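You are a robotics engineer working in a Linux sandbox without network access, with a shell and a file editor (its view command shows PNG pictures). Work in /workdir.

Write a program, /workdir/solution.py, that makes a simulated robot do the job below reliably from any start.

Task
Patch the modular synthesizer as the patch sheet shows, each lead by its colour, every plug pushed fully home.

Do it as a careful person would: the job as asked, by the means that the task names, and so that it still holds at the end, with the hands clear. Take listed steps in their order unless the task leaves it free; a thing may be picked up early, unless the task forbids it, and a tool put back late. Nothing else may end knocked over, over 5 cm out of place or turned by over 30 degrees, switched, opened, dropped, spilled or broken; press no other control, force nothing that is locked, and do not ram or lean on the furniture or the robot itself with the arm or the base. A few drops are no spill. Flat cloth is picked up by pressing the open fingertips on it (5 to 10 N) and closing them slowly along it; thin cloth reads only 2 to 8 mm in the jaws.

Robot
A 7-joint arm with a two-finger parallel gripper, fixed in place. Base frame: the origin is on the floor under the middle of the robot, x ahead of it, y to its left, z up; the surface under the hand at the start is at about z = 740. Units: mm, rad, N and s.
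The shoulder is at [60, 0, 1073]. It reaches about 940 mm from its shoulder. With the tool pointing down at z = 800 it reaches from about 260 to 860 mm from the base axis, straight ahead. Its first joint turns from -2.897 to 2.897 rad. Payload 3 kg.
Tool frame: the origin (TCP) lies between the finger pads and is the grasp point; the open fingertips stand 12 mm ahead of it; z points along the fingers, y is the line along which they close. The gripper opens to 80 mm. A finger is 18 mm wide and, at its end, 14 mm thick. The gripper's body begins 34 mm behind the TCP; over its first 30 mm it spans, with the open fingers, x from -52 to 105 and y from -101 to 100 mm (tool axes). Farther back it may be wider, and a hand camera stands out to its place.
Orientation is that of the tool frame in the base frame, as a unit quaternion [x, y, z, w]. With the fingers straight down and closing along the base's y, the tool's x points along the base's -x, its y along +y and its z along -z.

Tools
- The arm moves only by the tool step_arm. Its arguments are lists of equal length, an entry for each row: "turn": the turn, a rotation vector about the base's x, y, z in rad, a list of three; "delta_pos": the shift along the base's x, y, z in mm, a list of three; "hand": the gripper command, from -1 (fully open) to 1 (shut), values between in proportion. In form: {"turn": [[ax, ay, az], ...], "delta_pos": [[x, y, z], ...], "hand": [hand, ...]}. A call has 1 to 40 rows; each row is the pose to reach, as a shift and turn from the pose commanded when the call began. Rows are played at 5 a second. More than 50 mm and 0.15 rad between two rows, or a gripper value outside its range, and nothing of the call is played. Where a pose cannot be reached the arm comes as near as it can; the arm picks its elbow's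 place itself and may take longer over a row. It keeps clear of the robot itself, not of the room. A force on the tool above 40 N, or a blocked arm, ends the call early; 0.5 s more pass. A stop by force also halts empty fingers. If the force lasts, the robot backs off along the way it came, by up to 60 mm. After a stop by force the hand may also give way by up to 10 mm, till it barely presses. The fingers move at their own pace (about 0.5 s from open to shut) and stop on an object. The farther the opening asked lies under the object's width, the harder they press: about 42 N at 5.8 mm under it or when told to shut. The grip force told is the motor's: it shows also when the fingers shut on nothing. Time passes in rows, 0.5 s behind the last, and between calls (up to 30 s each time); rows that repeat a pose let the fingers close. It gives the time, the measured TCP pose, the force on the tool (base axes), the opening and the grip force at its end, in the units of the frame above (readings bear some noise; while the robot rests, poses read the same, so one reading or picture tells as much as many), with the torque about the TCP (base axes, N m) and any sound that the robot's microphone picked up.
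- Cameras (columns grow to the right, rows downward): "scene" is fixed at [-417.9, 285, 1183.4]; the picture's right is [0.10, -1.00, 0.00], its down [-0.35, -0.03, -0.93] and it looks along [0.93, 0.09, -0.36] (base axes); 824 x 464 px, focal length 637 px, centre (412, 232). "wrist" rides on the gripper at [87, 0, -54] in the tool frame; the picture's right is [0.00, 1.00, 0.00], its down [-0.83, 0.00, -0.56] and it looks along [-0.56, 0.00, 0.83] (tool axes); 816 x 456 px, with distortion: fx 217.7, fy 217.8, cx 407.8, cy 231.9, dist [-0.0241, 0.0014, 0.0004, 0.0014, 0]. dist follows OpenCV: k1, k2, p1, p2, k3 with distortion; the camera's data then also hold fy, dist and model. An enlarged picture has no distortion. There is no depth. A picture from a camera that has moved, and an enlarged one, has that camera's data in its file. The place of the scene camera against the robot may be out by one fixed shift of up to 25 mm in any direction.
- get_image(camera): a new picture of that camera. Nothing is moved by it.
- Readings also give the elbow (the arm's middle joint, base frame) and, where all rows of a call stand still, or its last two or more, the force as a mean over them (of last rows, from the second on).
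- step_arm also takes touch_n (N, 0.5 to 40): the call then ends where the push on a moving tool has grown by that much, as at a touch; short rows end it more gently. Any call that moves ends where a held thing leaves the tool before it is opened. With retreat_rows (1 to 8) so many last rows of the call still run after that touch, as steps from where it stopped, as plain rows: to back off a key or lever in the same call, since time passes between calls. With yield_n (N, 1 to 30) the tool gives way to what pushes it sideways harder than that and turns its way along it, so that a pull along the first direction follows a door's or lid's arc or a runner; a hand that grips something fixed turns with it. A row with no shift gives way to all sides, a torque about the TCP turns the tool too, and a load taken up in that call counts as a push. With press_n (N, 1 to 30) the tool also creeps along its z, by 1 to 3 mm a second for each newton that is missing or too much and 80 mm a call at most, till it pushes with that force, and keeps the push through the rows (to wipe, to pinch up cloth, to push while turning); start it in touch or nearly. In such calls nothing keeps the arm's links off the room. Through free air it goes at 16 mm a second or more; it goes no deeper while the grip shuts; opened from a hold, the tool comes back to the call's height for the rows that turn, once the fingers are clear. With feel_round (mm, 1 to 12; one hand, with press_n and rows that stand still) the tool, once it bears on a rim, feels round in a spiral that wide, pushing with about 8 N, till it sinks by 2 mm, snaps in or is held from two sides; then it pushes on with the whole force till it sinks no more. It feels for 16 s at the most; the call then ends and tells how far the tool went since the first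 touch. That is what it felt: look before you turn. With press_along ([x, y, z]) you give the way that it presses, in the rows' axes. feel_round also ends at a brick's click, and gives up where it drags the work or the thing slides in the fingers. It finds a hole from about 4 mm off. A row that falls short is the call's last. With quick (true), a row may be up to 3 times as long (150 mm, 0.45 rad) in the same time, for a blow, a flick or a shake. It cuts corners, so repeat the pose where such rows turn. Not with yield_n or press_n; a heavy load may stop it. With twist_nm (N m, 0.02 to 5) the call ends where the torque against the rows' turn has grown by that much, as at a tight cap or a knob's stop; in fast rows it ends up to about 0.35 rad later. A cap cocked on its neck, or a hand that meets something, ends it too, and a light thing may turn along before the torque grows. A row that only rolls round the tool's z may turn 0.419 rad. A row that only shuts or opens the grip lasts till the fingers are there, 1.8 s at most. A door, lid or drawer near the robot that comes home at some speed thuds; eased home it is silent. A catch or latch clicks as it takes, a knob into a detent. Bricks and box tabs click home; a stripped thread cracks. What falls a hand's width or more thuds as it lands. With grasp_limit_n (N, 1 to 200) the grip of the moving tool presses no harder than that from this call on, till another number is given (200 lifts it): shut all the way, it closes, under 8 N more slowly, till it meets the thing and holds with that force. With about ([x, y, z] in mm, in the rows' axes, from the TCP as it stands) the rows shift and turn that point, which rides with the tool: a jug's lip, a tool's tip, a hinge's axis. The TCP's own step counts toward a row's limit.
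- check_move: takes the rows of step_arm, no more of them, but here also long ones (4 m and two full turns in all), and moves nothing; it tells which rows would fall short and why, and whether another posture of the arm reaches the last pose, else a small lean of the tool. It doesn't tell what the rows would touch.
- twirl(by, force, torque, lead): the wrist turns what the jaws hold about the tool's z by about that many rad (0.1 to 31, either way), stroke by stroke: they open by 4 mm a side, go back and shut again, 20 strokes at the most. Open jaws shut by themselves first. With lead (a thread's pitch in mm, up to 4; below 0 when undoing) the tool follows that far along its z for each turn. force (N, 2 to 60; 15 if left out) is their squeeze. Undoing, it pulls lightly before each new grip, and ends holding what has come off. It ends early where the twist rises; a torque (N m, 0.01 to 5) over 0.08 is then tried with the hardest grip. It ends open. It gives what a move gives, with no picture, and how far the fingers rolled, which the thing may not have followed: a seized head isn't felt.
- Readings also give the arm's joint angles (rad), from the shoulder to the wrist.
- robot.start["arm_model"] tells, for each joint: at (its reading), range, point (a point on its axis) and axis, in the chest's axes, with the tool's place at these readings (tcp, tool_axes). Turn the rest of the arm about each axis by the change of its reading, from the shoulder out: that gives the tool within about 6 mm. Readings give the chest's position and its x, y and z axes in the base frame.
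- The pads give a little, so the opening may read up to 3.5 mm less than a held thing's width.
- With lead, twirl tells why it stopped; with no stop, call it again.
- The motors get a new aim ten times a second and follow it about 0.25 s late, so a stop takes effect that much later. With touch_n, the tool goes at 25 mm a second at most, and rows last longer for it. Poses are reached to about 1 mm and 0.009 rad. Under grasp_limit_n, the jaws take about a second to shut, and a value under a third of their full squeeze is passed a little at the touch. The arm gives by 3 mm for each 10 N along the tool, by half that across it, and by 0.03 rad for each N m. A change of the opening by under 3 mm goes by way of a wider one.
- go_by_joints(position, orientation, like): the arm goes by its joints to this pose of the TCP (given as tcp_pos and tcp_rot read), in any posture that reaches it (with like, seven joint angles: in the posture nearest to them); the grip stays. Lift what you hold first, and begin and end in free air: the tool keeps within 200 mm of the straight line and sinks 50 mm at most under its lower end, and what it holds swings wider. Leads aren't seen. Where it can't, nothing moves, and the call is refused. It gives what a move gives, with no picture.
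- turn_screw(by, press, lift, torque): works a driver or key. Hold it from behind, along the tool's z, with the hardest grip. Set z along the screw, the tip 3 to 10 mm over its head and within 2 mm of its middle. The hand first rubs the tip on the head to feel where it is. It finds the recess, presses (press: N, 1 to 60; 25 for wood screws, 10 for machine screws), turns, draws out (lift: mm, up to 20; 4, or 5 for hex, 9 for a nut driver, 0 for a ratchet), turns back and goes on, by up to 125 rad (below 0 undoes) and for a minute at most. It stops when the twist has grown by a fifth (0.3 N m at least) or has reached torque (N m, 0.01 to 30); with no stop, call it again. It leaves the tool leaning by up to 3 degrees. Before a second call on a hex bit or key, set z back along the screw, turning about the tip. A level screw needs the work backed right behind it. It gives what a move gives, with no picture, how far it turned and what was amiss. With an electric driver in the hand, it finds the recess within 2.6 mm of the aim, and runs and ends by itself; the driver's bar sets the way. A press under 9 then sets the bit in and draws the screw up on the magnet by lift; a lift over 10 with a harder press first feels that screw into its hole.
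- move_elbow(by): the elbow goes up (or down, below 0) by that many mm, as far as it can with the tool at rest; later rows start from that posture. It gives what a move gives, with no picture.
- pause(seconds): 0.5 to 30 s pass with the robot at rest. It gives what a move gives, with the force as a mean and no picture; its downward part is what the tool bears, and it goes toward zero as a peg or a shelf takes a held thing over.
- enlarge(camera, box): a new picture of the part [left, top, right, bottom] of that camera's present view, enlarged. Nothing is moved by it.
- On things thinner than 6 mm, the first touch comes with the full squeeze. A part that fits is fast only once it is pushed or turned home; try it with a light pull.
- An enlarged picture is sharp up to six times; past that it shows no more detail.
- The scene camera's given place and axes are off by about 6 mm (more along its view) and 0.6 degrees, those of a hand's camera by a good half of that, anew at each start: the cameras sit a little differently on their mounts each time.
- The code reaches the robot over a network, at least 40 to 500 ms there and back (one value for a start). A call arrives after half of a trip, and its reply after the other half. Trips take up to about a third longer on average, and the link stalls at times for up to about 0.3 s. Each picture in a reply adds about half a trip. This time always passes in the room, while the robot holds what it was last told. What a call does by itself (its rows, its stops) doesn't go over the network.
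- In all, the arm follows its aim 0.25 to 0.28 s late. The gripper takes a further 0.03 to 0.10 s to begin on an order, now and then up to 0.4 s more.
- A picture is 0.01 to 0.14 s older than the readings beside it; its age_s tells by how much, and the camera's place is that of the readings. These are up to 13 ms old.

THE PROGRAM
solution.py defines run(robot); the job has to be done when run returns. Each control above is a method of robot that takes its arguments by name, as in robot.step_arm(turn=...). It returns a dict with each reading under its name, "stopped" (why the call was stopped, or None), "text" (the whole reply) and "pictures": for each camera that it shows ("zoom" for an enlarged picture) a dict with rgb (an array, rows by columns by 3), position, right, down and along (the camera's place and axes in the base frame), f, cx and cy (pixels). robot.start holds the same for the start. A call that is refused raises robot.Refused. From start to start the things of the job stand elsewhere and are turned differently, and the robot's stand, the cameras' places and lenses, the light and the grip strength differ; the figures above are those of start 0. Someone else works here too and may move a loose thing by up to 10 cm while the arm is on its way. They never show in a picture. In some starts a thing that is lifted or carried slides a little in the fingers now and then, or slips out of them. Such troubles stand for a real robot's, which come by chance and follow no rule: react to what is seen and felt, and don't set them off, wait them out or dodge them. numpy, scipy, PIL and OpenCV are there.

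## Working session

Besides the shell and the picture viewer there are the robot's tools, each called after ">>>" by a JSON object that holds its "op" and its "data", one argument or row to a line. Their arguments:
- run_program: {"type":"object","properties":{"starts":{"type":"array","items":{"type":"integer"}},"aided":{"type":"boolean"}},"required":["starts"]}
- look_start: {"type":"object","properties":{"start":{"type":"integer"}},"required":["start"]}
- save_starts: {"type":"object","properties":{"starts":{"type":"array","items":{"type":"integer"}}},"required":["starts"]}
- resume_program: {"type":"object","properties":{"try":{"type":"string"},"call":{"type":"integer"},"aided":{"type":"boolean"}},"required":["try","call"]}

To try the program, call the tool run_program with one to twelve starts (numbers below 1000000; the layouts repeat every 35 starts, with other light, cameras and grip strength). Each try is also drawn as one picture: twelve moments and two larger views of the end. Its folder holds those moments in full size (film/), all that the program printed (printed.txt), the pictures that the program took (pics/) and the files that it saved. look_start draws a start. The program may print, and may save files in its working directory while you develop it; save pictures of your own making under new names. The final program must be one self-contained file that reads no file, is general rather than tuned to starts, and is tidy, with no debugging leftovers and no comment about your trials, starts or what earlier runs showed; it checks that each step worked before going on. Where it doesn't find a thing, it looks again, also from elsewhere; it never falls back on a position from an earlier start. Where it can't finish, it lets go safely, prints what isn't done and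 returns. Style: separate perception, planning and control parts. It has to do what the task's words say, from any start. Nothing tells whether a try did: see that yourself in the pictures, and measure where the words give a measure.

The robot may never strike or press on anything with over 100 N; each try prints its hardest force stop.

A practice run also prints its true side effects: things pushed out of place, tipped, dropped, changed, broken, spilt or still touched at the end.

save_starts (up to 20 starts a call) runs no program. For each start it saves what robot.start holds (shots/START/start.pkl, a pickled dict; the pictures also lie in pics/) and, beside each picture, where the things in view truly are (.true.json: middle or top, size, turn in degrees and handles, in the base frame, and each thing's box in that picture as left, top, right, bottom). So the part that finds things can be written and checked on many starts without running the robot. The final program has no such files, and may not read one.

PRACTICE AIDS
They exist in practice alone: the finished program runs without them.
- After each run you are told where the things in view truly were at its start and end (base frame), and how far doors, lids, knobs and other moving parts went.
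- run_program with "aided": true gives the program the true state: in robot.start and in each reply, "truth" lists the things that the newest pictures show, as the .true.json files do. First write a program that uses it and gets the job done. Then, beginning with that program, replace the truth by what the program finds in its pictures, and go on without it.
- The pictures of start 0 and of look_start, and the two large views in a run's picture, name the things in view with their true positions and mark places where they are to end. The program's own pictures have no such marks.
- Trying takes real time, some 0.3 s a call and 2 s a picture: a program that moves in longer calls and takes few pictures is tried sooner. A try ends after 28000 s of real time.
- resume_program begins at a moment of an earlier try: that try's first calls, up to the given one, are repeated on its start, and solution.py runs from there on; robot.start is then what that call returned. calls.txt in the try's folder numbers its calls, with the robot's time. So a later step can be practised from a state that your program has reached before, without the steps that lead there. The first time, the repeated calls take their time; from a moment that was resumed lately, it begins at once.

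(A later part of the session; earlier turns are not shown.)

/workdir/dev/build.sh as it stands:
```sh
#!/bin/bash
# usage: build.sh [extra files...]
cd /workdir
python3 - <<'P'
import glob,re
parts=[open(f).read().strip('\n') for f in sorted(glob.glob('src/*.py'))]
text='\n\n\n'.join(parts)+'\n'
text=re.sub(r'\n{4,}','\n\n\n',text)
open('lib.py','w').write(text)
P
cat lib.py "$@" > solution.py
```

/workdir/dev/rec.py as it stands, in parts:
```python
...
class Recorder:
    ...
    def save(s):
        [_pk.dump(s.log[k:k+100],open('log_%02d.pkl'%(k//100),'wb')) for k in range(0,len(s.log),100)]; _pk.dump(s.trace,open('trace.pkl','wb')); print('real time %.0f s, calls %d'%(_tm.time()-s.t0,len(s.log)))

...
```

>>> {"op": "run_program", "data": {
  "starts": [105,11,22],
  "aided": true
}}

```text
start 105: the program ran to its end; ended at 1401 s after 538 calls; force stops 1, the hardest at 40 N; side effects: none; picture: runs/059_start105/film.png
truly, at the start (base frame, mm): blue patch lead middle [252.0, 509.0, 742.0]; blue patch plug middle [164.0, 437.0, 745.0], turned -39.0 degrees; blue patch plug middle [199.0, 408.0, 745.0], turned -39.0 degrees; red patch lead middle [399.0, 659.0, 742.0]; red patch plug middle [311.0, 587.0, 746.0], turned -39.0 degrees; red patch plug middle [347.0, 558.0, 745.0], turned -39.0 degrees; green patch lead middle [408.0, 180.0, 742.0]; green patch plug middle [274.0, 320.0, 745.0], turned -139.0 degrees; green patch plug middle [542.0, 41.0, 745.0], turned -139.0 degrees; orange patch lead middle [694.0, 238.0, 742.0]; orange patch plug middle [640.0, 138.0, 745.0], turned -41.0 degrees; purple patch lead middle [777.0, 253.0, 742.0]; purple patch plug middle [722.0, 154.0, 745.0], turned -17.0 degrees; purple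 patch plug middle [766.0, 140.0, 745.0], turned -17.0 degrees; address label middle [178.0, 670.0, 815.0], turned -45.0 degrees; label feeder middle [197.0, 689.0, 777.0], turned -45.0 degrees
truly, at the end (base frame, mm): blue patch lead middle [445.0, 481.0, 828.0]; blue patch plug middle [396.0, 463.0, 803.0], turned 118.0 degrees; blue patch plug middle [439.0, 413.0, 803.0], turned 58.0 degrees; red patch lead middle [403.0, 420.0, 820.0]; red patch plug middle [397.0, 376.0, 803.0], turned 90.0 degrees; red patch plug middle [482.0, 363.0, 803.0], turned -3.0 degrees; green patch lead middle [452.0, 340.0, 830.0]; green patch plug middle [397.0, 419.0, 803.0], turned -21.0 degrees; green patch plug middle [525.0, 313.0, 803.0], turned 128.0 degrees; orange patch lead middle [542.0, 332.0, 827.0]; orange patch plug middle [440.0, 327.0, 803.0], turned -134.0 degrees; orange patch plug middle [568.0, 263.0, 803.0], turned -179.0 degrees; purple patch lead middle [564.0, 290.0, 827.0]; purple patch plug middle [483.0, 277.0, 803.0], turned -96.0 degrees; purple patch plug middle [569.0, 219.0, 803.0], turned -102.0 degrees; modular synthesizer middle [484.0, 342.0, 768.0], turned -49.0 degrees
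  regrip t=108.0 fh=1.5 depth=12.8 F=[-1.6  0.1  2.5] snap=True 
   after fh=12.4 depth=12.8 gap=10.1 F=[ 0.3  0.3 -0.1] 
  regrip t=297.8 fh=0.4 depth=10.3 F=[-0.2 -1.5  0.4] snap=False 
   after fh=11.0 depth=10.3 gap=9.9 F=[ 0.2 -0.1  0.5] 
  regrip t=309.8 fh=7.4 depth=13.8 F=[ 0.8 -0.6 -0.8] snap=True 
   after fh=11.0 depth=13.8 gap=9.8 F=[ 1.6 -0.9  1. ] 
  regrip t=397.2 fh=0.2 depth=13.4 F=[-0.7  0.   2. ] snap=True 
   after fh=10.7 depth=13.4 gap=10.2 F=[-0.2 -0.4  0.5] 
  regrip t=541.1 fh=6.7 depth=15.1 F=[ 0.2 -0.9  1.4] snap=True 
   after fh=13.2 depth=15.1 gap=9.9 F=[-1.7  0.6  0.7] 
  regrip t=657.8 fh=4.5 depth=14.9 F=[-0.5 -0.6  0.9] snap=True 
   after fh=12.9 depth=14.9 gap=9.9 F=[ 0.3 -0.4  0.3] 
The green lead: a pose is out of reach.
  regrip t=840.6 fh=0.5 depth=11.0 F=[ 0.8 -3.   4.2] snap=False 
   after fh=11.3 depth=11.0 gap=10.3 F=[-0.5  0.5  0.3] 
  regrip t=964.0 fh=5.0 depth=15.3 F=[2.9 0.2 1. ] snap=True 
   after fh=14.4 depth=15.3 gap=9.6 F=[ 0.5 -2.3  0.9] 
  regrip t=1171.8 fh=4.7 depth=8.4 F=[-1.5 -1.6  5.4] snap=False 
   after fh=10.8 depth=8.4 gap=10.2 F=[-2.   2.6  1. ] 
  regrip t=1183.7 fh=5.6 depth=13.6 F=[-2.  -1.6  3.7] snap=True 
   after fh=12.1 depth=13.6 gap=10.2 F=[-0.4  0.3 -0.9] 
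  regrip t=1270.3 fh=3.6 depth=13.6 F=[ 1.5 -0.9  3.6] snap=True 
   after fh=10.4 depth=13.6 gap=10.4 F=[-1.  -0.8  0.3] 
  regrip t=1377.9 fh=1.2 depth=13.9 F=[-2.9  2.7  1.1] snap=True 
   after fh=11.3 depth=13.9 gap=9.8 F=[ 0.7  0.1 -0.1] 
The patch is done.

start 11: the program ran to its end; ended at 1142 s after 484 calls; force stops 0; side effects: none; picture: runs/059_start11/film.png
truly, at the start (base frame, mm): blue patch lead middle [188.0, 631.0, 742.0]; blue patch plug middle [99.0, 556.0, 745.0], turned -26.0 degrees; blue patch plug middle [140.0, 535.0, 745.0], turned -26.0 degrees; red patch lead middle [343.0, 526.0, 742.0]; red patch plug middle [230.0, 517.0, 745.0], turned -74.0 degrees; red patch plug middle [242.0, 473.0, 745.0], turned -74.0 degrees; green patch lead middle [304.0, 271.0, 742.0]; green patch plug middle [164.0, 405.0, 745.0], turned -137.0 degrees; green patch plug middle [444.0, 136.0, 745.0], turned -137.0 degrees; orange patch lead middle [666.0, 256.0, 742.0]; orange patch plug middle [647.0, 185.0, 745.0], turned -21.0 degrees; purple patch lead middle [780.0, 126.0, 742.0]; purple patch plug middle [670.0, 100.0, 745.0], turned -65.0 degrees; purple patch plug middle [689.0, 58.0, 745.0], turned -65.0 degrees; address label middle [107.0, 670.0, 815.0], turned -45.0 degrees; label feeder middle [126.0, 689.0, 777.0], turned -45.0 degrees
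truly, at the end (base frame, mm): blue patch lead middle [404.0, 478.0, 808.0]; blue patch plug middle [381.0, 422.0, 803.0], turned -70.0 degrees; blue patch plug middle [332.0, 467.0, 803.0], turned -27.0 degrees; red patch lead middle [420.0, 369.0, 818.0]; red patch plug middle [342.0, 381.0, 803.0], turned 96.0 degrees; red patch plug middle [429.0, 377.0, 803.0], turned 79.0 degrees; green patch lead middle [442.0, 400.0, 824.0]; green patch plug middle [338.0, 424.0, 803.0], turned 14.0 degrees; green patch plug middle [477.0, 332.0, 803.0], turned 113.0 degrees; orange patch lead middle [444.0, 318.0, 833.0]; orange patch plug middle [390.0, 336.0, 803.0], turned 75.0 degrees; orange patch plug middle [525.0, 287.0, 803.0], turned -37.0 degrees; purple patch lead middle [518.0, 319.0, 848.0]; purple patch plug middle [530.0, 243.0, 803.0], turned -112.0 degrees; purple patch plug middle [439.0, 291.0, 803.0], turned -20.0 degrees; modular synthesizer middle [433.0, 357.0, 768.0], turned -43.0 degrees
  regrip t=94.2 fh=3.6 depth=13.7 F=[-0.4  0.   1.7] snap=True 
   after fh=12.0 depth=13.7 gap=10.0 F=[ 0.7 -0.1  0.2] 
  regrip t=179.6 fh=2.3 depth=13.9 F=[-1.3 -1.   3.2] snap=True 
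   after fh=12.4 depth=13.9 gap=9.8 F=[-1.4  0.5  0. ] 
  regrip t=298.9 fh=2.4 depth=14.6 F=[-0.1  0.2  1.7] snap=True 
   after fh=13.8 depth=14.6 gap=10.1 F=[ 0.   1.6 -0.4] 
  regrip t=403.4 fh=0.7 depth=11.6 F=[-3.6 -0.3  2.4] snap=False 
   after fh=10.8 depth=11.6 gap=9.9 F=[-0.6 -0.5  1.6] 
  regrip t=507.2 fh=1.4 depth=13.9 F=[-0.4 -1.3  3.8] snap=True 
   after fh=12.4 depth=13.9 gap=9.8 F=[-0.7  0.6 -0.1] 
  regrip t=703.2 fh=3.4 depth=10.5 F=[-0.9  1.4  3.4] snap=False 
   after fh=13.4 depth=10.5 gap=10.1 F=[ 0.4 -0.6  0.2] 
  regrip t=785.4 fh=2.9 depth=14.0 F=[ 0.  -0.2  1.5] snap=True 
   after fh=11.6 depth=14.0 gap=10.2 F=[ 1.6 -0.5  1. ] 
The orange lead: the plug is not as it was seen.
  regrip t=1013.6 fh=3.9 depth=13.9 F=[ 4.5 -0.3  0.8] snap=True 
   after fh=11.0 depth=13.9 gap=9.9 F=[-0.3  0.1 -0.5] 
  regrip t=1107.6 fh=5.1 depth=12.6 F=[ 2.   0.3 -4.2] snap=False 
   after fh=15.9 depth=12.6 gap=9.8 F=[ 2.  -2.2  1.1] 
The patch is done.

start 22: the program ran to its end; ended at 1328 s after 558 calls; force stops 0; side effects: none; picture: runs/059_start22/film.png
truly, at the start (base frame, mm): blue patch lead middle [249.0, 647.0, 742.0]; blue patch plug middle [158.0, 580.0, 745.0], turned -42.0 degrees; blue patch plug middle [192.0, 550.0, 745.0], turned -42.0 degrees; red patch lead middle [355.0, 625.0, 742.0]; red patch plug middle [247.0, 590.0, 745.0], turned -61.0 degrees; red patch plug middle [269.0, 550.0, 745.0], turned -61.0 degrees; green patch lead middle [365.0, 292.0, 742.0]; green patch plug middle [246.0, 446.0, 745.0], turned -145.0 degrees; green patch plug middle [483.0, 139.0, 745.0], turned -145.0 degrees; orange patch lead middle [693.0, 301.0, 742.0]; orange patch plug middle [606.0, 241.0, 745.0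], turned -35.0 degrees; orange patch plug middle [643.0, 215.0, 745.0], turned -35.0 degrees; purple patch lead middle [762.0, 177.0, 742.0]; purple patch plug middle [661.0, 127.0, 745.0], turned -52.0 degrees; purple patch plug middle [689.0, 91.0, 745.0], turned -52.0 degrees; modular synthesizer middle [452.0, 395.0, 768.0], turned -42.0 degrees
truly, at the end (base frame, mm): blue patch lead middle [349.0, 452.0, 811.0]; blue patch plug middle [398.0, 459.0, 803.0], turned -170.0 degrees; blue patch plug middle [348.0, 503.0, 803.0], turned 116.0 degrees; red patch lead middle [393.0, 457.0, 818.0]; red patch plug middle [361.0, 418.0, 803.0], turned -164.0 degrees; red patch plug middle [447.0, 415.0, 803.0], turned -134.0 degrees; green patch lead middle [466.0, 404.0, 847.0]; green patch plug middle [496.0, 372.0, 803.0], turned -157.0 degrees; green patch plug middle [355.0, 460.0, 804.0], turned -2.0 degrees; orange patch lead middle [477.0, 303.0, 824.0]; orange patch plug middle [410.0, 374.0, 803.0], turned -141.0 degrees; orange patch plug middle [546.0, 328.0, 803.0], turned -172.0 degrees; purple patch lead middle [539.0, 361.0, 846.0]; purple patch plug middle [552.0, 284.0, 803.0], turned -110.0 degrees; purple patch plug middle [459.0, 330.0, 803.0], turned -2.0 degrees; modular synthesizer middle [452.0, 395.0, 768.0], turned -42.0 degrees
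  regrip t=92.6 fh=1.6 depth=12.4 F=[-0.2 -0.5  2.6] snap=False 
   after fh=12.3 depth=12.4 gap=10.1 F=[ 0.5 -0.4  0.4] 
  regrip t=263.6 fh=3.6 depth=11.0 F=[ 0.4 -0.2  2.1] snap=False 
   after fh=13.5 depth=11.0 gap=10.5 F=[ 0.4 -0.1  0.7] 
  regrip t=382.3 fh=4.8 depth=11.5 F=[-0.6 -0.4  1.7] snap=False 
   after fh=14.4 depth=11.5 gap=10.1 F=[ 0.5  0.  -0.2] 
  regrip t=408.2 fh=7.5 depth=14.6 F=[ 0.  -0.8  1.4] snap=True 
   after fh=13.2 depth=14.6 gap=10.0 F=[0.5 0.6 0.5] 
  regrip t=587.2 fh=0.2 depth=13.1 F=[ 0.3 -3.6  1.5] snap=True 
   after fh=11.6 depth=13.1 gap=9.9 F=[ 0.8 -0.5 -0.5] 
  regrip t=701.8 fh=0.6 depth=14.2 F=[0.4 2.4 0.9] snap=True 
   after fh=12.4 depth=14.2 gap=10.3 F=[ 0.1 -1.  -0.4] 
  regrip t=838.6 fh=2.3 depth=14.5 F=[1.2 0.5 0.1] snap=True 
   after fh=11.9 depth=14.5 gap=10.0 F=[ 0.   0.5 -0.5] 
  regrip t=938.5 fh=6.2 depth=14.5 F=[ 1.7  2.8 -0.2] snap=True 
   after fh=13.3 depth=14.5 gap=10.4 F=[-0.4  0.9 -0.4] 
  regrip t=1108.9 fh=0.2 depth=11.1 F=[-0.3 -0.8  1.3] snap=False 
   after fh=14.2 depth=11.1 gap=10.3 F=[ 0.4 -1.7  0.4] 
  regrip t=1188.5 fh=4.2 depth=14.1 F=[-0.1  0.6  1.6] snap=True 
   after fh=13.8 depth=14.1 gap=10.2 F=[0.2 0.9 0.2] 
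  regrip t=1290.4 fh=3.9 depth=10.4 F=[-1.5 -0.8  3.4] snap=False 
   after fh=11.6 depth=10.4 gap=9.8 F=[ 0.1 -0.3  1.5] 
  regrip t=1300.3 fh=6.8 depth=15.2 F=[-4.3 -4.7 23.9] snap=True 
   after fh=12.3 depth=15.2 gap=9.5 F=[ 0.3 -0.7 -0.5] 
The patch is done.
```

```bash
cd /workdir && cat dev/t_insp.py | head -40; ls runs/059_start22/pics | grep png | tail -8; tail -14 runs/059_start22/calls.txt; for f in $(ls runs/059_start22/pics/*.true.json 2>/dev/null | tail -2); do echo $f; done
```

```text
from tr import *
ims=[]
for arg in sys.argv[1:]:
    name,jack=arg.split(':'); jack=int(jack)
    r=Run(name)
    col=[c for c,j in {'blue':(0,3),'red':(5,6),'green':(1,9),'orange':(8,12),'purple':(11,13)}.items() if jack in j][0]
    t=sorted([t for t in r.T if t['name']=='inspect'],key=lambda t:t['n0']-t['n1'])[0]
    P=t['panel']; mouth=P.out(JACKS[jack])
    for i in range(t['n0'],t['n1']):
        n,k,o,dt=r.L[i]
        if n!='enlarge': continue
        v=r.view(i); pan=track_panel(v,P,5.0) or P; mouth=pan.out(JACKS[jack])
        sh=colour_map(v.rgb,r.gains,col); g=seated_gap(v,sh,mouth)
        tr_=[x for x in o.get('truth',r.L[i-1][2].get('truth')) if x['name']==col+' patch plug']
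        tr_=min(tr_,key=lambda x:np.linalg.norm(x['centre']-mouth)) if tr_ else None
        px=v.project(mouth+UP*15); s=int(max(25,np.linalg.norm(v.project(mouth+UP*15+pan.R[:,0]*30)-px)))
        im=v.rgb.copy(); 
        M=np.array([[110/s,0,110-px[0]*110/s],[0,110/s,110-px[1]*110/s]])
        c=cv2.warpAffine(im,M,(220,220),flags=cv2.INTER_CUBIC)
        near=level(v.pose.p-mouth)
        for h in (0,10,26):
            q=M@np.r_[v.project(mouth+near*BARREL_RADIUS+UP*h),1]; cv2.circle(c,(int(q[0]),int(q[1])),1,(255,255,0),-1)
        ims.append(label(c,f"{name[-3:]} {i} {g} z{tr_['centre'][2] if tr_ else ''}"))
    while len(ims)%7: ims.append(ims[0]*0)
save(tile(ims,7),'/workdir/v/x.png') if False else cv2.imwrite('/workdir/v/x.png',tile(ims,7)[...,::-1])
575_zoom.png
581_zoom.png
583_zoom.png
584_zoom.png
605_zoom.png
607_zoom.png
609_zoom.png
611_zoom.png
545 1305.2 s step_arm
546 1306.9 s step_arm
547 1307.7 s step_arm
548 1309.3 s step_arm
549 1314.6 s step_arm
550 1316.8 s step_arm
551 1317.0 s enlarge
552 1319.7 s step_arm
553 1319.8 s enlarge
554 1321.9 s step_arm
555 1322.1 s enlarge
556 1324.8 s step_arm
557 1325.0 s enlarge
558 1327.9 s step_arm
```

```bash
cd /workdir && python3 - <<'E'
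from PIL import Image
d='runs/059_start22/pics/'
ims=[Image.open(d+n).convert('RGB') for n in ('605_zoom.png','607_zoom.png','609_zoom.png','611_zoom.png')]
print([i.size for i in ims])
W=Image.new('RGB',(1632,912))
for i,im in enumerate(ims): W.paste(im.resize((816,456)),((i%2)*816,(i//2)*456))
W.save('v/x.png')
E
ls runs/059_start22/pics | tail -8
```

```text
[(816, 453), (816, 453), (816, 453), (816, 453)]
605_zoom.json
605_zoom.png
607_zoom.json
607_zoom.png
609_zoom.json
609_zoom.png
611_zoom.json
611_zoom.png
```

View /workdir/v/x.png

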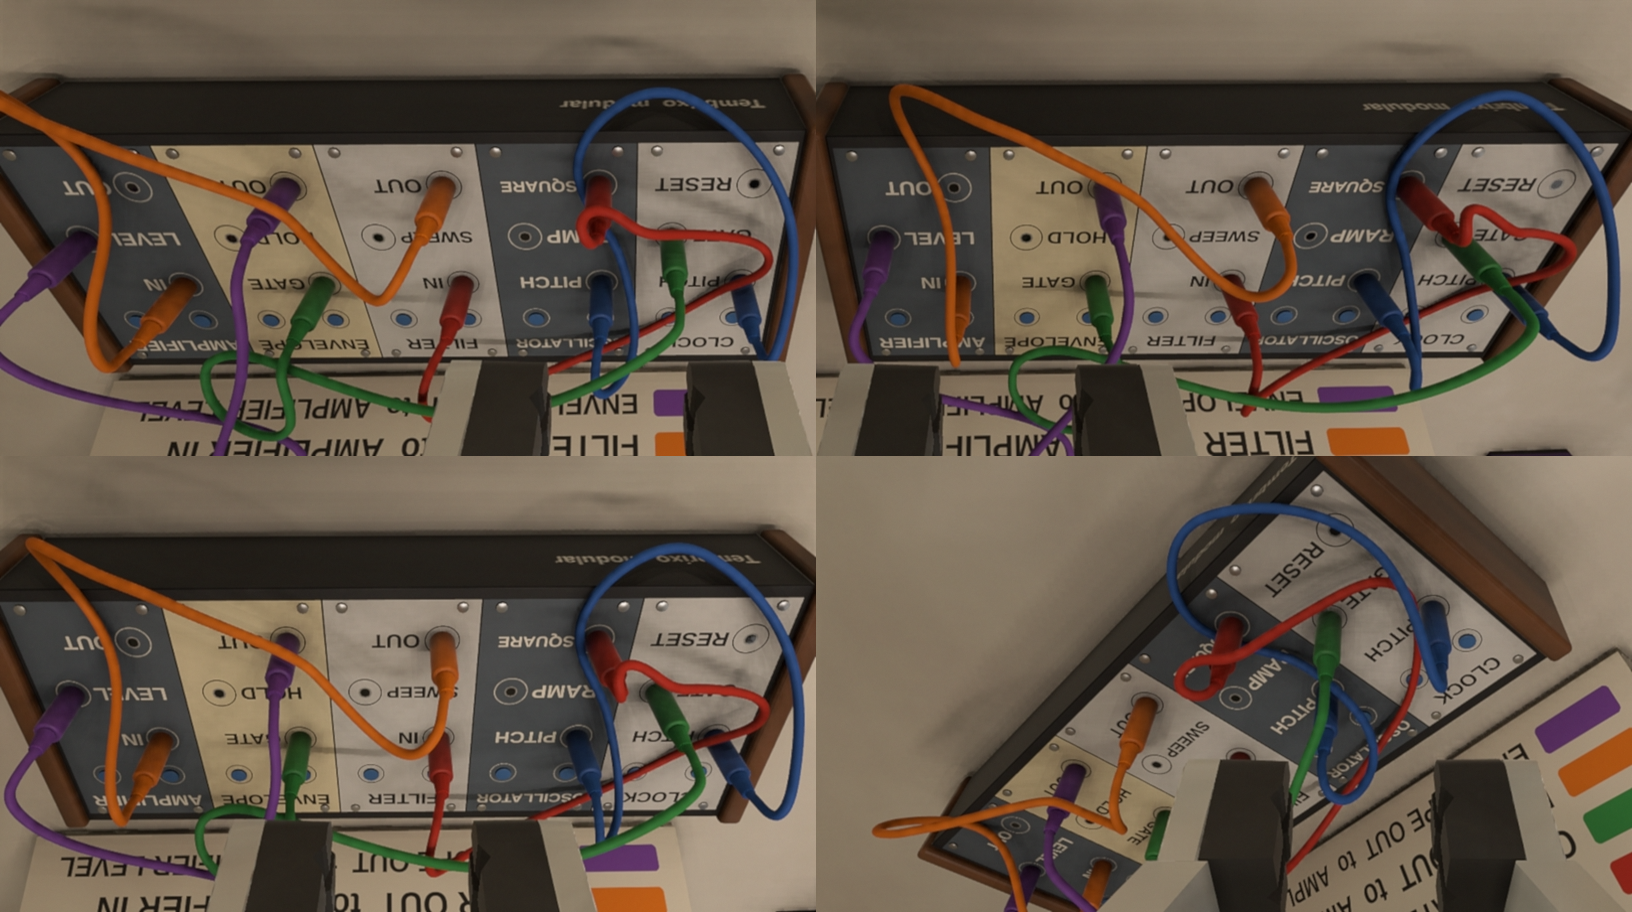

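```bash
cd /workdir && dev/build.sh && python3 dev/unused.py; python3 -c "import solution" && awk 'length>130' solution.py; cmp lib.py solution.py && cp solution.py dev/sol_060.py && rm -rf dev/src_060 && cp -r src dev/src_060; md5sum solution.py; wc -l solution.py; grep -n "open(\|truth\|print(" solution.py
```

```text
2091 lines; longest 130 ; >130: 0
1503934fda42bec9808495768080ac5f  solution.py
2090 solution.py
2024:        print(f"The {self.lead} lead: {setback}.")
2087:        print(f"Not done: these leads are not fully plugged in: {', '.join(undone)}." if undone else "The patch is done.")
2089:        print(f"Not done: {setback}.")
```

>>> {"op": "run_program", "data": {
  "starts": [310,311,312,313,314,315,316,317,318,319,320,321]
}}

```text
start 310: the program ran to its end; ended at 1071 s after 417 calls; force stops 1, the hardest at 40 N; side effects: none; picture: runs/060_start310/film.png
truly, at the start (base frame, mm): blue patch lead middle [400.0, 594.0, 742.0]; blue patch plug middle [316.0, 528.0, 745.0], turned -40.0 degrees; blue patch plug middle [351.0, 498.0, 745.0], turned -41.0 degrees; red patch lead middle [410.0, 407.0, 742.0]; red patch plug middle [298.0, 388.0, 745.0], turned -68.0 degrees; red patch plug middle [315.0, 345.0, 745.0], turned -68.0 degrees; green patch lead middle [369.0, 158.0, 742.0]; green patch plug middle [246.0, 308.0, 745.0], turned -144.0 degrees; green patch plug middle [493.0, 9.0, 745.0], turned -144.0 degrees; orange patch plug middle [611.0, 0.0, 745.0], turned -30.0 degrees; purple patch lead middle [752.0, -51.0, 742.0]; purple patch plug middle [649.0, -97.0, 745.0], turned -54.0 degrees; purple patch plug middle [676.0, -134.0, 745.0], turned -54.0 degrees; address label middle [214.0, 564.0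, 815.0], turned -45.0 degrees; label feeder middle [232.0, 583.0, 777.0], turned -45.0 degrees; modular synthesizer middle [509.0, 219.0, 768.0], turned -41.0 degrees
truly, at the end (base frame, mm): blue patch lead middle [456.0, 353.0, 845.0]; blue patch plug middle [454.0, 282.0, 803.0], turned 22.0 degrees; blue patch plug middle [405.0, 326.0, 803.0], turned 11.0 degrees; red patch lead middle [450.0, 287.0, 826.0]; red patch plug middle [417.0, 240.0, 803.0], turned 44.0 degrees; red patch plug middle [504.0, 239.0, 803.0], turned 96.0 degrees; green patch lead middle [442.0, 231.0, 822.0]; green patch plug middle [412.0, 282.0, 803.0], turned -98.0 degrees; green patch plug middle [554.0, 195.0, 803.0], turned -48.0 degrees; orange patch lead middle [550.0, 216.0, 856.0]; orange patch plug middle [467.0, 197.0, 803.0], turned 147.0 degrees; orange patch plug middle [603.0, 152.0, 803.0], turned -141.0 degrees; purple patch lead middle [593.0, 180.0, 853.0]; purple patch plug middle [610.0, 108.0, 803.0], turned -33.0 degrees; purple patch plug middle [516.0, 153.0, 803.0], turned -104.0 degrees; modular synthesizer middle [509.0, 218.0, 768.0], turned -41.0 degrees
The blue lead: something is under the hand.
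The patch is done.

start 311: the program ran to its end; ended at 1238 s after 535 calls; force stops 0; side effects: none; picture: runs/060_start311/film.png
truly, at the start (base frame, mm): blue patch lead middle [170.0, 601.0, 742.0]; blue patch plug middle [91.0, 517.0, 745.0], turned -24.0 degrees; blue patch plug middle [133.0, 498.0, 745.0], turned -24.0 degrees; red patch lead middle [394.0, 649.0, 742.0]; red patch plug middle [299.0, 589.0, 745.0], turned -46.0 degrees; red patch plug middle [330.0, 556.0, 745.0], turned -46.0 degrees; green patch lead middle [335.0, 296.0, 742.0]; green patch plug middle [198.0, 433.0, 745.0], turned -138.0 degrees; green patch plug middle [472.0, 158.0, 745.0], turned -138.0 degrees; orange patch lead middle [676.0, 205.0, 742.0]; orange patch plug middle [567.0, 175.0, 745.0], turned -63.0 degrees; orange patch plug middle [588.0, 134.0, 745.0], turned -63.0 degrees; purple patch lead middle [589.0, 167.0, 744.0]; purple patch plug middle [495.0, 105.0, 745.0], turned -40.0 degrees; purple patch plug middle [530.0, 75.0, 745.0], turned -40.0 degrees; modular synthesizer middle [445.0, 362.0, 768.0], turned -43.0 degrees
truly, at the end (base frame, mm): blue patch lead middle [407.0, 491.0, 822.0]; blue patch plug middle [344.0, 472.0, 803.0], turned 34.0 degrees; blue patch plug middle [393.0, 427.0, 803.0], turned 125.0 degrees; red patch lead middle [355.0, 411.0, 823.0]; red patch plug middle [354.0, 386.0, 803.0], turned 154.0 degrees; red patch plug middle [441.0, 382.0, 803.0], turned 166.0 degrees; green patch lead middle [383.0, 391.0, 842.0]; green patch plug middle [350.0, 429.0, 803.0], turned -97.0 degrees; green patch plug middle [489.0, 337.0, 803.0], turned 127.0 degrees; orange patch lead middle [489.0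, 273.0, 830.0]; orange patch plug middle [402.0, 342.0, 803.0], turned 143.0 degrees; orange patch plug middle [537.0, 292.0, 803.0], turned -126.0 degrees; purple patch lead middle [497.0, 234.0, 833.0]; purple patch plug middle [542.0, 248.0, 803.0], turned -80.0 degrees; purple patch plug middle [450.0, 296.0, 803.0], turned 164.0 degrees; modular synthesizer middle [445.0, 362.0, 768.0], turned -43.0 degrees
The purple lead: no plug of this lead shows between the jaws.
The patch is done.

start 312: the program ran to its end; ended at 1008 s after 405 calls; force stops 1, the hardest at 40 N; side effects: none; picture: runs/060_start312/film.png
truly, at the start (base frame, mm): blue patch lead middle [503.0, 248.0, 743.0]; blue patch plug middle [400.0, 294.0, 745.0], turned -103.0 degrees; blue patch plug middle [389.0, 249.0, 745.0], turned -98.0 degrees; red patch lead middle [544.0, 198.0, 743.0]; red patch plug middle [433.0, 188.0, 745.0], turned -73.0 degrees; red patch plug middle [442.0, 146.0, 745.0], turned -74.0 degrees; green patch lead middle [335.0, -34.0, 742.0]; green patch plug middle [326.0, 160.0, 745.0], turned 180.0 degrees; green patch plug middle [344.0, -228.0, 745.0], turned 180.0 degrees; orange patch lead middle [445.0, -304.0, 742.0]; orange patch plug middle [329.0, -297.0, 745.0], turned -64.0 degrees; orange patch plug middle [349.0, -338.0, 745.0], turned -64.0 degrees; purple patch lead middle [544.0, -508.0, 742.0]; purple patch plug middle [471.0, -421.0, 745.0], turned -128.0 degrees; purple patch plug middle [442.0, -457.0, 745.0], turned -129.0 degrees; modular synthesizer middle [507.0, -105.0, 768.0], turned -94.0 degrees
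truly, at the end (base frame, mm): blue patch lead middle [501.0, 35.0, 826.0]; blue patch plug middle [525.0, -23.0, 803.0], turned -133.0 degrees; blue patch plug middle [531.0, 43.0, 803.0], turned -15.0 degrees; red patch lead middle [504.0, -3.0, 842.0]; red patch plug middle [469.0, -19.0, 803.0], turned 145.0 degrees; red patch plug middle [521.0, -89.0, 803.0], turned 76.0 degrees; green patch lead middle [538.0, -56.0, 844.0]; green patch plug middle [500.0, 11.0, 803.0], turned -36.0 degrees; green patch plug middle [516.0, -155.0, 803.0], turned 74.0 degrees; orange patch lead middle [455.0, -176.0, 823.0]; orange patch plug middle [465.0, -84.0, 803.0], turned 110.0 degrees; orange patch plug middle [511.0, -220.0, 803.0], turned 169.0 degrees; purple patch lead middle [524.0, -190.0, 835.0]; purple patch plug middle [460.0, -150.0, 803.0], turned 95.0 degrees; purple patch plug middle [480.0, -252.0, 803.0], turned -104.0 degrees; modular synthesizer middle [507.0, -105.0, 768.0], turned -94.0 degrees
The patch is done.

start 313: the program ran to its end; ended at 1184 s after 483 calls; force stops 0; side effects: none; picture: runs/060_start313/film.png
truly, at the start (base frame, mm): blue patch lead middle [364.0, 487.0, 742.0]; blue patch plug middle [266.0, 430.0, 745.0], turned -48.0 degrees; blue patch plug middle [296.0, 396.0, 745.0], turned -48.0 degrees; red patch lead middle [521.0, 472.0, 742.0]; red patch plug middle [408.0, 459.0, 745.0], turned -72.0 degrees; red patch plug middle [423.0, 416.0, 745.0], turned -72.0 degrees; green patch lead middle [471.0, 180.0, 742.0]; green patch plug middle [327.0, 311.0, 745.0], turned -136.0 degrees; green patch plug middle [614.0, 49.0, 745.0], turned -136.0 degrees; orange patch lead middle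 [871.0, 193.0, 761.0]; orange patch plug middle [824.0, 135.0, 745.0], turned -25.0 degrees; orange patch plug middle [865.0, 111.0, 745.0], turned -29.0 degrees; purple patch lead middle [809.0, 130.0, 744.0]; purple patch plug middle [733.0, 47.0, 745.0], turned -31.0 degrees; purple patch plug middle [772.0, 23.0, 745.0], turned -31.0 degrees; modular synthesizer middle [637.0, 294.0, 768.0], turned -42.0 degrees
truly, at the end (base frame, mm): blue patch lead middle [509.0, 408.0, 809.0]; blue patch plug middle [582.0, 358.0, 803.0], turned 8.0 degrees; blue patch plug middle [533.0, 402.0, 803.0], turned 57.0 degrees; red patch lead middle [552.0, 341.0, 852.0]; red patch plug middle [545.0, 316.0, 803.0], turned 163.0 degrees; red patch plug middle [632.0, 315.0, 803.0], turned 57.0 degrees; green patch lead middle [558.0, 320.0, 842.0]; green patch plug middle [540.0, 358.0, 803.0], turned -79.0 degrees; green patch plug middle [681.0, 271.0, 803.0], turned -151.0 degrees; orange patch lead middle [663.0, 277.0, 850.0]; orange patch plug middle [595.0, 273.0, 803.0], turned 128.0 degrees; orange patch plug middle [730.0, 227.0, 803.0], turned -124.0 degrees; purple patch lead middle [721.0, 249.0, 856.0]; purple patch plug middle [644.0, 229.0, 803.0], turned 112.0 degrees; purple patch plug middle [738.0, 184.0, 803.0], turned 90.0 degrees; modular synthesizer middle [636.0, 294.0, 768.0], turned -41.0 degrees
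The red lead: something is under the hand.
The green lead: it is caught under the case.
The patch is done.

start 314: the program ran to its end; ended at 1293 s after 525 calls; force stops 0; side effects: none; picture: runs/060_start314/film.png
truly, at the start (base frame, mm): blue patch lead middle [249.0, 464.0, 742.0]; blue patch plug middle [148.0, 413.0, 745.0], turned -52.0 degrees; blue patch plug middle [177.0, 377.0, 745.0], turned -52.0 degrees; red patch lead middle [369.0, 458.0, 743.0]; red patch plug middle [256.0, 450.0, 746.0], turned -73.0 degrees; red patch plug middle [268.0, 407.0, 745.0], turned -75.0 degrees; green patch lead middle [465.0, 96.0, 742.0]; green patch plug middle [311.0, 214.0, 745.0], turned -137.0 degrees; green patch plug middle [619.0, -22.0, 745.0], turned -130.0 degrees; orange patch lead middle [740.0, 189.0, 742.0]; orange patch plug middle [705.0, 88.0, 745.0], turned -19.0 degrees; purple patch lead middle [856.0, 50.0, 742.0]; purple patch plug middle [745.0, 25.0, 745.0], turned -65.0 degrees; purple patch plug middle [764.0, -17.0, 745.0], turned -65.0 degrees; modular synthesizer middle [469.0, 260.0, 768.0], turned -50.0 degrees; address label middle [178.0, 600.0, 815.0], turned -45.0 degrees
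truly, at the end (base frame, mm): blue patch lead middle [395.0, 409.0, 822.0]; blue patch plug middle [383.0, 382.0, 803.0], turned 43.0 degrees; blue patch plug middle [425.0, 331.0, 803.0], turned 122.0 degrees; red patch lead middle [403.0, 330.0, 843.0]; red patch plug middle [382.0, 295.0, 803.0], turned -34.0 degrees; red patch plug middle [467.0, 281.0, 803.0], turned -166.0 degrees; green patch lead middle [445.0, 274.0, 864.0]; green patch plug middle [509.0, 230.0, 803.0], turned -59.0 degrees; green patch plug middle [383.0, 338.0, 804.0], turned -4.0 degrees; orange patch lead middle [452.0, 182.0, 809.0]; orange patch plug middle [424.0, 245.0, 803.0], turned -167.0 degrees; orange patch plug middle [551.0, 179.0, 803.0], turned 140.0 degrees; purple patch lead middle [551.0, 207.0, 854.0]; purple patch plug middle [552.0, 135.0, 803.0], turned -105.0 degrees; purple patch plug middle [466.0, 194.0, 803.0], turned -96.0 degrees; modular synthesizer middle [469.0, 260.0, 768.0], turned -50.0 degrees
The orange lead: the plug is not as it was seen.
The orange lead: it is caught under the case.
The orange lead: the plug is not as it was seen.
The patch is done.

start 315: the program ran to its end; ended at 1302 s after 502 calls; force stops 1, the hardest at 40 N; side effects: none; picture: runs/060_start315/film.png
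truly, at the start (base frame, mm): blue patch lead middle [252.0, 509.0, 742.0]; blue patch plug middle [164.0, 437.0, 745.0], turned -39.0 degrees; blue patch plug middle [199.0, 408.0, 745.0], turned -39.0 degrees; red patch lead middle [399.0, 659.0, 742.0]; red patch plug middle [311.0, 587.0, 746.0], turned -39.0 degrees; red patch plug middle [347.0, 558.0, 745.0], turned -39.0 degrees; green patch lead middle [408.0, 181.0, 742.0]; green patch plug middle [273.0, 320.0, 745.0], turned -139.0 degrees; green patch plug middle [542.0, 41.0, 745.0], turned -139.0 degrees; orange patch lead middle [694.0, 238.0, 742.0]; orange patch plug middle [605.0, 168.0, 745.0], turned -41.0 degrees; orange patch plug middle [640.0, 139.0, 745.0], turned -41.0 degrees; purple patch lead middle [777.0, 253.0, 742.0]; purple patch plug middle [722.0, 154.0, 745.0], turned -17.0 degrees; purple patch plug middle [766.0, 140.0, 745.0], turned -17.0 degrees; modular synthesizer middle [484.0, 342.0, 768.0], turned -49.0 degrees
truly, at the end (base frame, mm): blue patch lead middle [395.0, 477.0, 808.0]; blue patch plug middle [396.0, 463.0, 803.0], turned 138.0 degrees; blue patch plug middle [439.0, 413.0, 803.0], turned 139.0 degrees; red patch lead middle [402.0, 403.0, 820.0]; red patch plug middle [396.0, 376.0, 803.0], turned 147.0 degrees; red patch plug middle [482.0, 363.0, 803.0], turned 160.0 degrees; green patch lead middle [461.0, 404.0, 832.0]; green patch plug middle [397.0, 419.0, 803.0], turned -23.0 degrees; green patch plug middle [525.0, 313.0, 803.0], turned -38.0 degrees; orange patch lead middle [480.0, 270.0, 822.0]; orange patch plug middle [439.0, 327.0, 803.0], turned 138.0 degrees; orange patch plug middle [568.0, 263.0, 803.0], turned 115.0 degrees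; purple patch lead middle [573.0, 289.0, 842.0]; purple patch plug middle [483.0, 277.0, 803.0], turned 86.0 degrees; purple patch plug middle [569.0, 219.0, 803.0], turned -41.0 degrees; modular synthesizer middle [484.0, 342.0, 768.0], turned -49.0 degrees
The patch is done.

start 316: the program ran to its end; ended at 1131 s after 470 calls; force stops 3, the hardest at 40 N; side effects: none; picture: runs/060_start316/film.png
truly, at the start (base frame, mm): blue patch lead middle [330.0, 573.0, 742.0]; blue patch plug middle [237.0, 510.0, 745.0], turned -44.0 degrees; blue patch plug middle [269.0, 478.0, 745.0], turned -44.0 degrees; red patch lead middle [264.0, 419.0, 742.0]; red patch plug middle [163.0, 368.0, 745.0], turned -51.0 degrees; red patch plug middle [192.0, 332.0, 745.0], turned -51.0 degrees; green patch lead middle [348.0, 142.0, 742.0]; green patch plug middle [202.0, 270.0, 745.0], turned -134.0 degrees; green patch plug middle [494.0, 15.0, 745.0], turned -134.0 degrees; orange patch lead middle [677.0, 148.0, 742.0]; orange patch plug middle [588.0, 77.0, 745.0], turned -40.0 degrees; orange patch plug middle [624.0, 48.0, 745.0], turned -40.0 degrees; purple patch lead middle [790.0, 20.0, 742.0]; purple patch plug middle [677.0, 14.0, 745.0], turned -75.0 degrees; purple patch plug middle [689.0, -30.0, 745.0], turned -75.0 degrees; modular synthesizer middle [434.0, 237.0, 768.0], turned -49.0 degrees
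truly, at the end (base frame, mm): blue patch lead middle [402.0, 375.0, 815.0]; blue patch plug middle [389.0, 307.0, 803.0], turned -85.0 degrees; blue patch plug middle [346.0, 357.0, 803.0], turned 23.0 degrees; red patch lead middle [409.0, 324.0, 846.0]; red patch plug middle [432.0, 257.0, 803.0], turned -42.0 degrees; red patch plug middle [347.0, 271.0, 803.0], turned 32.0 degrees; green patch lead middle [382.0, 241.0, 813.0]; green patch plug middle [347.0, 313.0, 803.0], turned -19.0 degrees; green patch plug middle [475.0, 208.0, 803.0], turned -56.0 degrees; orange patch lead middle [434.0, 155.0, 817.0]; orange patch plug middle [390.0, 221.0, 803.0], turned 138.0 degrees; orange patch plug middle [519.0, 158.0, 803.0], turned 120.0 degrees; purple patch lead middle [521.0, 186.0, 841.0]; purple patch plug middle [433.0, 171.0, 803.0], turned 103.0 degrees; purple patch plug middle [520.0, 114.0, 803.0], turned -59.0 degrees; modular synthesizer middle [434.0, 237.0, 768.0], turned -49.0 degrees
The red lead: the jaws did not get hold of the plug.
The patch is done.

start 317: the program ran to its end; ended at 1074 s after 452 calls; force stops 0; side effects: none; picture: runs/060_start317/film.png
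truly, at the start (base frame, mm): blue patch lead middle [295.0, 656.0, 742.0]; blue patch plug middle [218.0, 570.0, 745.0], turned -22.0 degrees; blue patch plug middle [260.0, 552.0, 745.0], turned -22.0 degrees; red patch lead middle [436.0, 629.0, 742.0]; red patch plug middle [351.0, 557.0, 745.0], turned -41.0 degrees; red patch plug middle [385.0, 527.0, 745.0], turned -41.0 degrees; green patch lead middle [445.0, 244.0, 742.0]; green patch plug middle [294.0, 366.0, 745.0], turned -132.0 degrees; green patch plug middle [595.0, 122.0, 745.0], turned -132.0 degrees; orange patch lead middle [751.0, 281.0, 742.0]; orange patch plug middle [662.0, 207.0, 745.0], turned -32.0 degrees; orange patch plug middle [702.0, 183.0, 745.0], turned -32.0 degrees; purple patch lead middle [773.0, 190.0, 742.0]; purple patch plug middle [727.0, 86.0, 745.0], turned -12.0 degrees; purple patch plug middle [772.0, 76.0, 745.0], turned -12.0 degrees; modular synthesizer middle [536.0, 381.0, 768.0], turned -49.0 degrees
truly, at the end (base frame, mm): blue patch lead middle [489.0, 538.0, 837.0]; blue patch plug middle [490.0, 451.0, 803.0], turned -20.0 degrees; blue patch plug middle [446.0, 500.0, 803.0], turned 28.0 degrees; red patch lead middle [454.0, 442.0, 822.0]; red patch plug middle [448.0, 414.0, 803.0], turned 169.0 degrees; red patch plug middle [533.0, 401.0, 803.0], turned 124.0 degrees; green patch lead middle [469.0, 400.0, 834.0]; green patch plug middle [448.0, 456.0, 803.0], turned -100.0 degrees; green patch plug middle [577.0, 352.0, 803.0], turned 103.0 degrees; orange patch lead middle [541.0, 308.0, 824.0]; orange patch plug middle [492.0, 364.0, 803.0], turned 157.0 degrees; orange patch plug middle [620.0, 302.0, 803.0], turned 118.0 degrees;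 purple patch lead middle [619.0, 331.0, 847.0]; purple patch plug middle [622.0, 258.0, 803.0], turned -85.0 degrees; purple patch plug middle [535.0, 315.0, 803.0], turned -94.0 degrees; modular synthesizer middle [536.0, 381.0, 768.0], turned -49.0 degrees
The patch is done.

start 318: the program ran to its end; ended at 1083 s after 427 calls; force stops 0; side effects: none; picture: runs/060_start318/film.png
truly, at the start (base frame, mm): blue patch lead middle [317.0, 403.0, 743.0]; blue patch plug middle [214.0, 384.0, 745.0], turned -61.0 degrees; blue patch plug middle [220.0, 331.0, 745.0], turned -64.0 degrees; red patch lead middle [407.0, 447.0, 742.0]; red patch plug middle [304.0, 401.0, 745.0], turned -52.0 degrees; red patch plug middle [328.0, 365.0, 745.0], turned -58.0 degrees; green patch lead middle [433.0, 76.0, 742.0]; green patch plug middle [304.0, 221.0, 745.0], turned -141.0 degrees; green patch plug middle [562.0, -68.0, 745.0], turned -141.0 degrees; orange patch lead middle [785.0, 158.0, 742.0]; orange patch plug middle [765.0, 75.0, 745.0], turned -25.0 degrees; purple patch lead middle [851.0, 3.0, 742.0]; purple patch plug middle [740.0, -17.0, 745.0], turned -68.0 degrees; purple patch plug middle [757.0, -60.0, 745.0], turned -68.0 degrees; address label middle [214.0, 564.0, 815.0], turned -45.0 degrees; label feeder middle [232.0, 583.0, 777.0], turned -45.0 degrees
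truly, at the end (base frame, mm): blue patch lead middle [413.0, 352.0, 814.0]; blue patch plug middle [414.0, 344.0, 803.0], turned -178.0 degrees; blue patch plug middle [458.0, 296.0, 803.0], turned 80.0 degrees; red patch lead middle [420.0, 283.0, 822.0]; red patch plug middle [416.0, 258.0, 803.0], turned 169.0 degrees; red patch plug middle [502.0, 247.0, 803.0], turned 123.0 degrees; green patch lead middle [453.0, 280.0, 850.0]; green patch plug middle [546.0, 198.0, 803.0], turned 10.0 degrees; green patch plug middle [416.0, 300.0, 803.0], turned -101.0 degrees; orange patch lead middle [512.0, 168.0, 864.0]; orange patch plug middle [461.0, 209.0, 803.0], turned -164.0 degrees; orange patch plug middle [590.0, 149.0, 803.0], turned -135.0 degrees; purple patch lead middle [582.0, 180.0, 838.0]; purple patch plug middle [593.0, 105.0, 803.0], turned -58.0 degrees; purple patch plug middle [505.0, 160.0, 803.0], turned -111.0 degrees; modular synthesizer middle [505.0, 226.0, 768.0], turned -48.0 degrees
The patch is done.

start 319: the program ran to its end; ended at 1215 s after 491 calls; force stops 1, the hardest at 40 N; side effects: none; picture: runs/060_start319/film.png
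truly, at the start (base frame, mm): blue patch lead middle [454.0, 689.0, 742.0]; red patch lead middle [438.0, 580.0, 742.0]; red patch plug middle [340.0, 523.0, 745.0], turned -48.0 degrees; red patch plug middle [371.0, 489.0, 745.0], turned -48.0 degrees; green patch lead middle [415.0, 328.0, 742.0]; green patch plug middle [288.0, 474.0, 745.0], turned -142.0 degrees; green patch plug middle [543.0, 182.0, 745.0], turned -142.0 degrees; orange patch lead middle [719.0, 149.0, 744.0]; orange patch plug middle [618.0, 97.0, 745.0], turned -52.0 degrees; orange patch plug middle [648.0, 63.0, 745.0], turned -52.0 degrees; purple patch lead middle [786.0, 170.0, 742.0]; purple patch plug middle [752.0, 68.0, 745.0], turned -3.0 degrees; purple patch plug middle [777.0, 56.0, 745.0], turned -14.0 degrees
truly, at the end (base frame, mm): blue patch lead middle [501.0, 495.0, 851.0]; blue patch plug middle [512.0, 421.0, 803.0], turned -44.0 degrees; blue patch plug middle [459.0, 461.0, 803.0], turned 38.0 degrees; red patch lead middle [577.0, 359.0, 827.0]; red patch plug middle [478.0, 377.0, 803.0], turned -31.0 degrees; red patch plug middle [564.0, 382.0, 803.0], turned 134.0 degrees; green patch lead middle [500.0, 352.0, 836.0]; green patch plug middle [469.0, 418.0, 803.0], turned -90.0 degrees; green patch plug middle [617.0, 342.0, 803.0], turned 119.0 degrees; orange patch lead middle [610.0, 361.0, 857.0]; orange patch plug middle [531.0, 337.0, 803.0], turned 153.0 degrees; orange patch plug middle [670.0, 302.0, 803.0], turned -136.0 degrees; purple patch lead middle [663.0, 326.0, 855.0]; purple patch plug middle [680.0, 259.0, 803.0], turned -72.0 degrees; purple patch plug middle [583.0, 297.0, 803.0], turned -64.0 degrees; modular synthesizer middle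 [571.0, 362.0, 768.0], turned -37.0 degrees
The patch is done.

start 320: the program ran to its end; ended at 1061 s after 454 calls; force stops 1, the hardest at 40 N; side effects: none; picture: runs/060_start320/film.png
truly, at the start (base frame, mm): blue patch lead middle [369.0, 633.0, 743.0]; blue patch plug middle [260.0, 607.0, 746.0], turned -64.0 degrees; blue patch plug middle [275.0, 568.0, 747.0], turned -64.0 degrees; red patch lead middle [296.0, 584.0, 743.0]; red patch plug middle [230.0, 492.0, 745.0], turned -24.0 degrees; red patch plug middle [271.0, 473.0, 745.0], turned -25.0 degrees; green patch lead middle [350.0, 241.0, 742.0]; green patch plug middle [224.0, 388.0, 745.0], turned -142.0 degrees; green patch plug middle [477.0, 94.0, 745.0], turned -142.0 degrees; orange patch lead middle [662.0, 114.0, 742.0]; orange patch plug middle [563.0, 80.0, 745.0], turned -75.0 degrees; orange patch plug middle [575.0, 36.0, 745.0], turned -75.0 degrees; purple patch lead middle [788.0, 160.0, 742.0]; purple patch plug middle [691.0, 102.0, 745.0], turned -47.0 degrees; purple patch plug middle [722.0, 68.0, 745.0], turned -47.0 degrees; modular synthesizer middle [466.0, 317.0, 768.0], turned -42.0 degrees
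truly, at the end (base frame, mm): blue patch lead middle [348.0, 376.0, 810.0]; blue patch plug middle [412.0, 381.0, 803.0], turned -85.0 degrees; blue patch plug middle [363.0, 426.0, 803.0], turned 136.0 degrees; red patch lead middle [412.0, 381.0, 835.0]; red patch plug middle [375.0, 340.0, 803.0], turned -39.0 degrees; red patch plug middle [461.0, 337.0, 803.0], turned -67.0 degrees; green patch lead middle [415.0, 347.0, 839.0]; green patch plug middle [370.0, 382.0, 803.0], turned 104.0 degrees; green patch plug middle [510.0, 292.0, 803.0], turned 150.0 degrees; orange patch lead middle [504.0, 315.0, 838.0]; orange patch plug middle [424.0, 296.0, 803.0], turned 129.0 degrees; orange patch plug middle [559.0, 249.0, 803.0], turned -141.0 degrees; purple patch lead middle [548.0, 278.0, 845.0]; purple patch plug middle [473.0, 252.0, 803.0], turned 166.0 degrees; purple patch plug middle [566.0, 205.0, 803.0], turned -98.0 degrees; modular synthesizer middle [466.0, 317.0, 768.0], turned -42.0 degrees
The patch is done.

start 321: the program ran to its end; ended at 1468 s after 536 calls; force stops 1, the hardest at 40 N; side effects: none; picture: runs/060_start321/film.png
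truly, at the start (base frame, mm): blue patch lead middle [399.0, 574.0, 742.0]; blue patch plug middle [308.0, 507.0, 745.0], turned -42.0 degrees; blue patch plug middle [342.0, 476.0, 745.0], turned -42.0 degrees; red patch lead middle [447.0, 519.0, 742.0]; red patch plug middle [361.0, 446.0, 745.0], turned -38.0 degrees; red patch plug middle [397.0, 417.0, 745.0], turned -38.0 degrees; green patch lead middle [415.0, 220.0, 742.0]; green patch plug middle [267.0, 345.0, 745.0], turned -133.0 degrees; green patch plug middle [564.0, 95.0, 745.0], turned -133.0 degrees; orange patch lead middle [740.0, 72.0, 743.0]; orange patch plug middle [630.0, 45.0, 745.0], turned -64.0 degrees; orange patch plug middle [650.0, 3.0, 745.0], turned -64.0 degrees; purple patch lead middle [854.0, 111.0, 742.0]; purple patch plug middle [752.0, 62.0, 745.0], turned -53.0 degrees; purple patch plug middle [779.0, 26.0, 745.0], turned -53.0 degrees; modular synthesizer middle [562.0, 278.0, 768.0], turned -49.0 degrees
truly, at the end (base frame, mm): blue patch lead middle [476.0, 415.0, 827.0]; blue patch plug middle [516.0, 349.0, 803.0], turned -36.0 degrees; blue patch plug middle [472.0, 398.0, 803.0], turned 169.0 degrees; red patch lead middle [480.0, 338.0, 822.0]; red patch plug middle [474.0, 311.0, 803.0], turned 169.0 degrees; red patch plug middle [559.0, 299.0, 803.0], turned 122.0 degrees; green patch lead middle [504.0, 301.0, 845.0]; green patch plug middle [474.0, 354.0, 803.0], turned -84.0 degrees; green patch plug middle [603.0, 250.0, 803.0], turned 107.0 degrees; orange patch lead middle [554.0, 203.0, 823.0]; orange patch plug middle [517.0, 262.0, 803.0], turned 158.0 degrees; orange patch plug middle [647.0, 200.0, 803.0], turned 108.0 degrees; purple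 patch lead middle [634.0, 229.0, 828.0]; purple patch plug middle [561.0, 213.0, 803.0], turned 124.0 degrees; purple patch plug middle [648.0, 156.0, 803.0], turned -41.0 degrees; modular synthesizer middle [562.0, 278.0, 768.0], turned -49.0 degrees
The blue lead: something is under the hand.
The patch is done.
```

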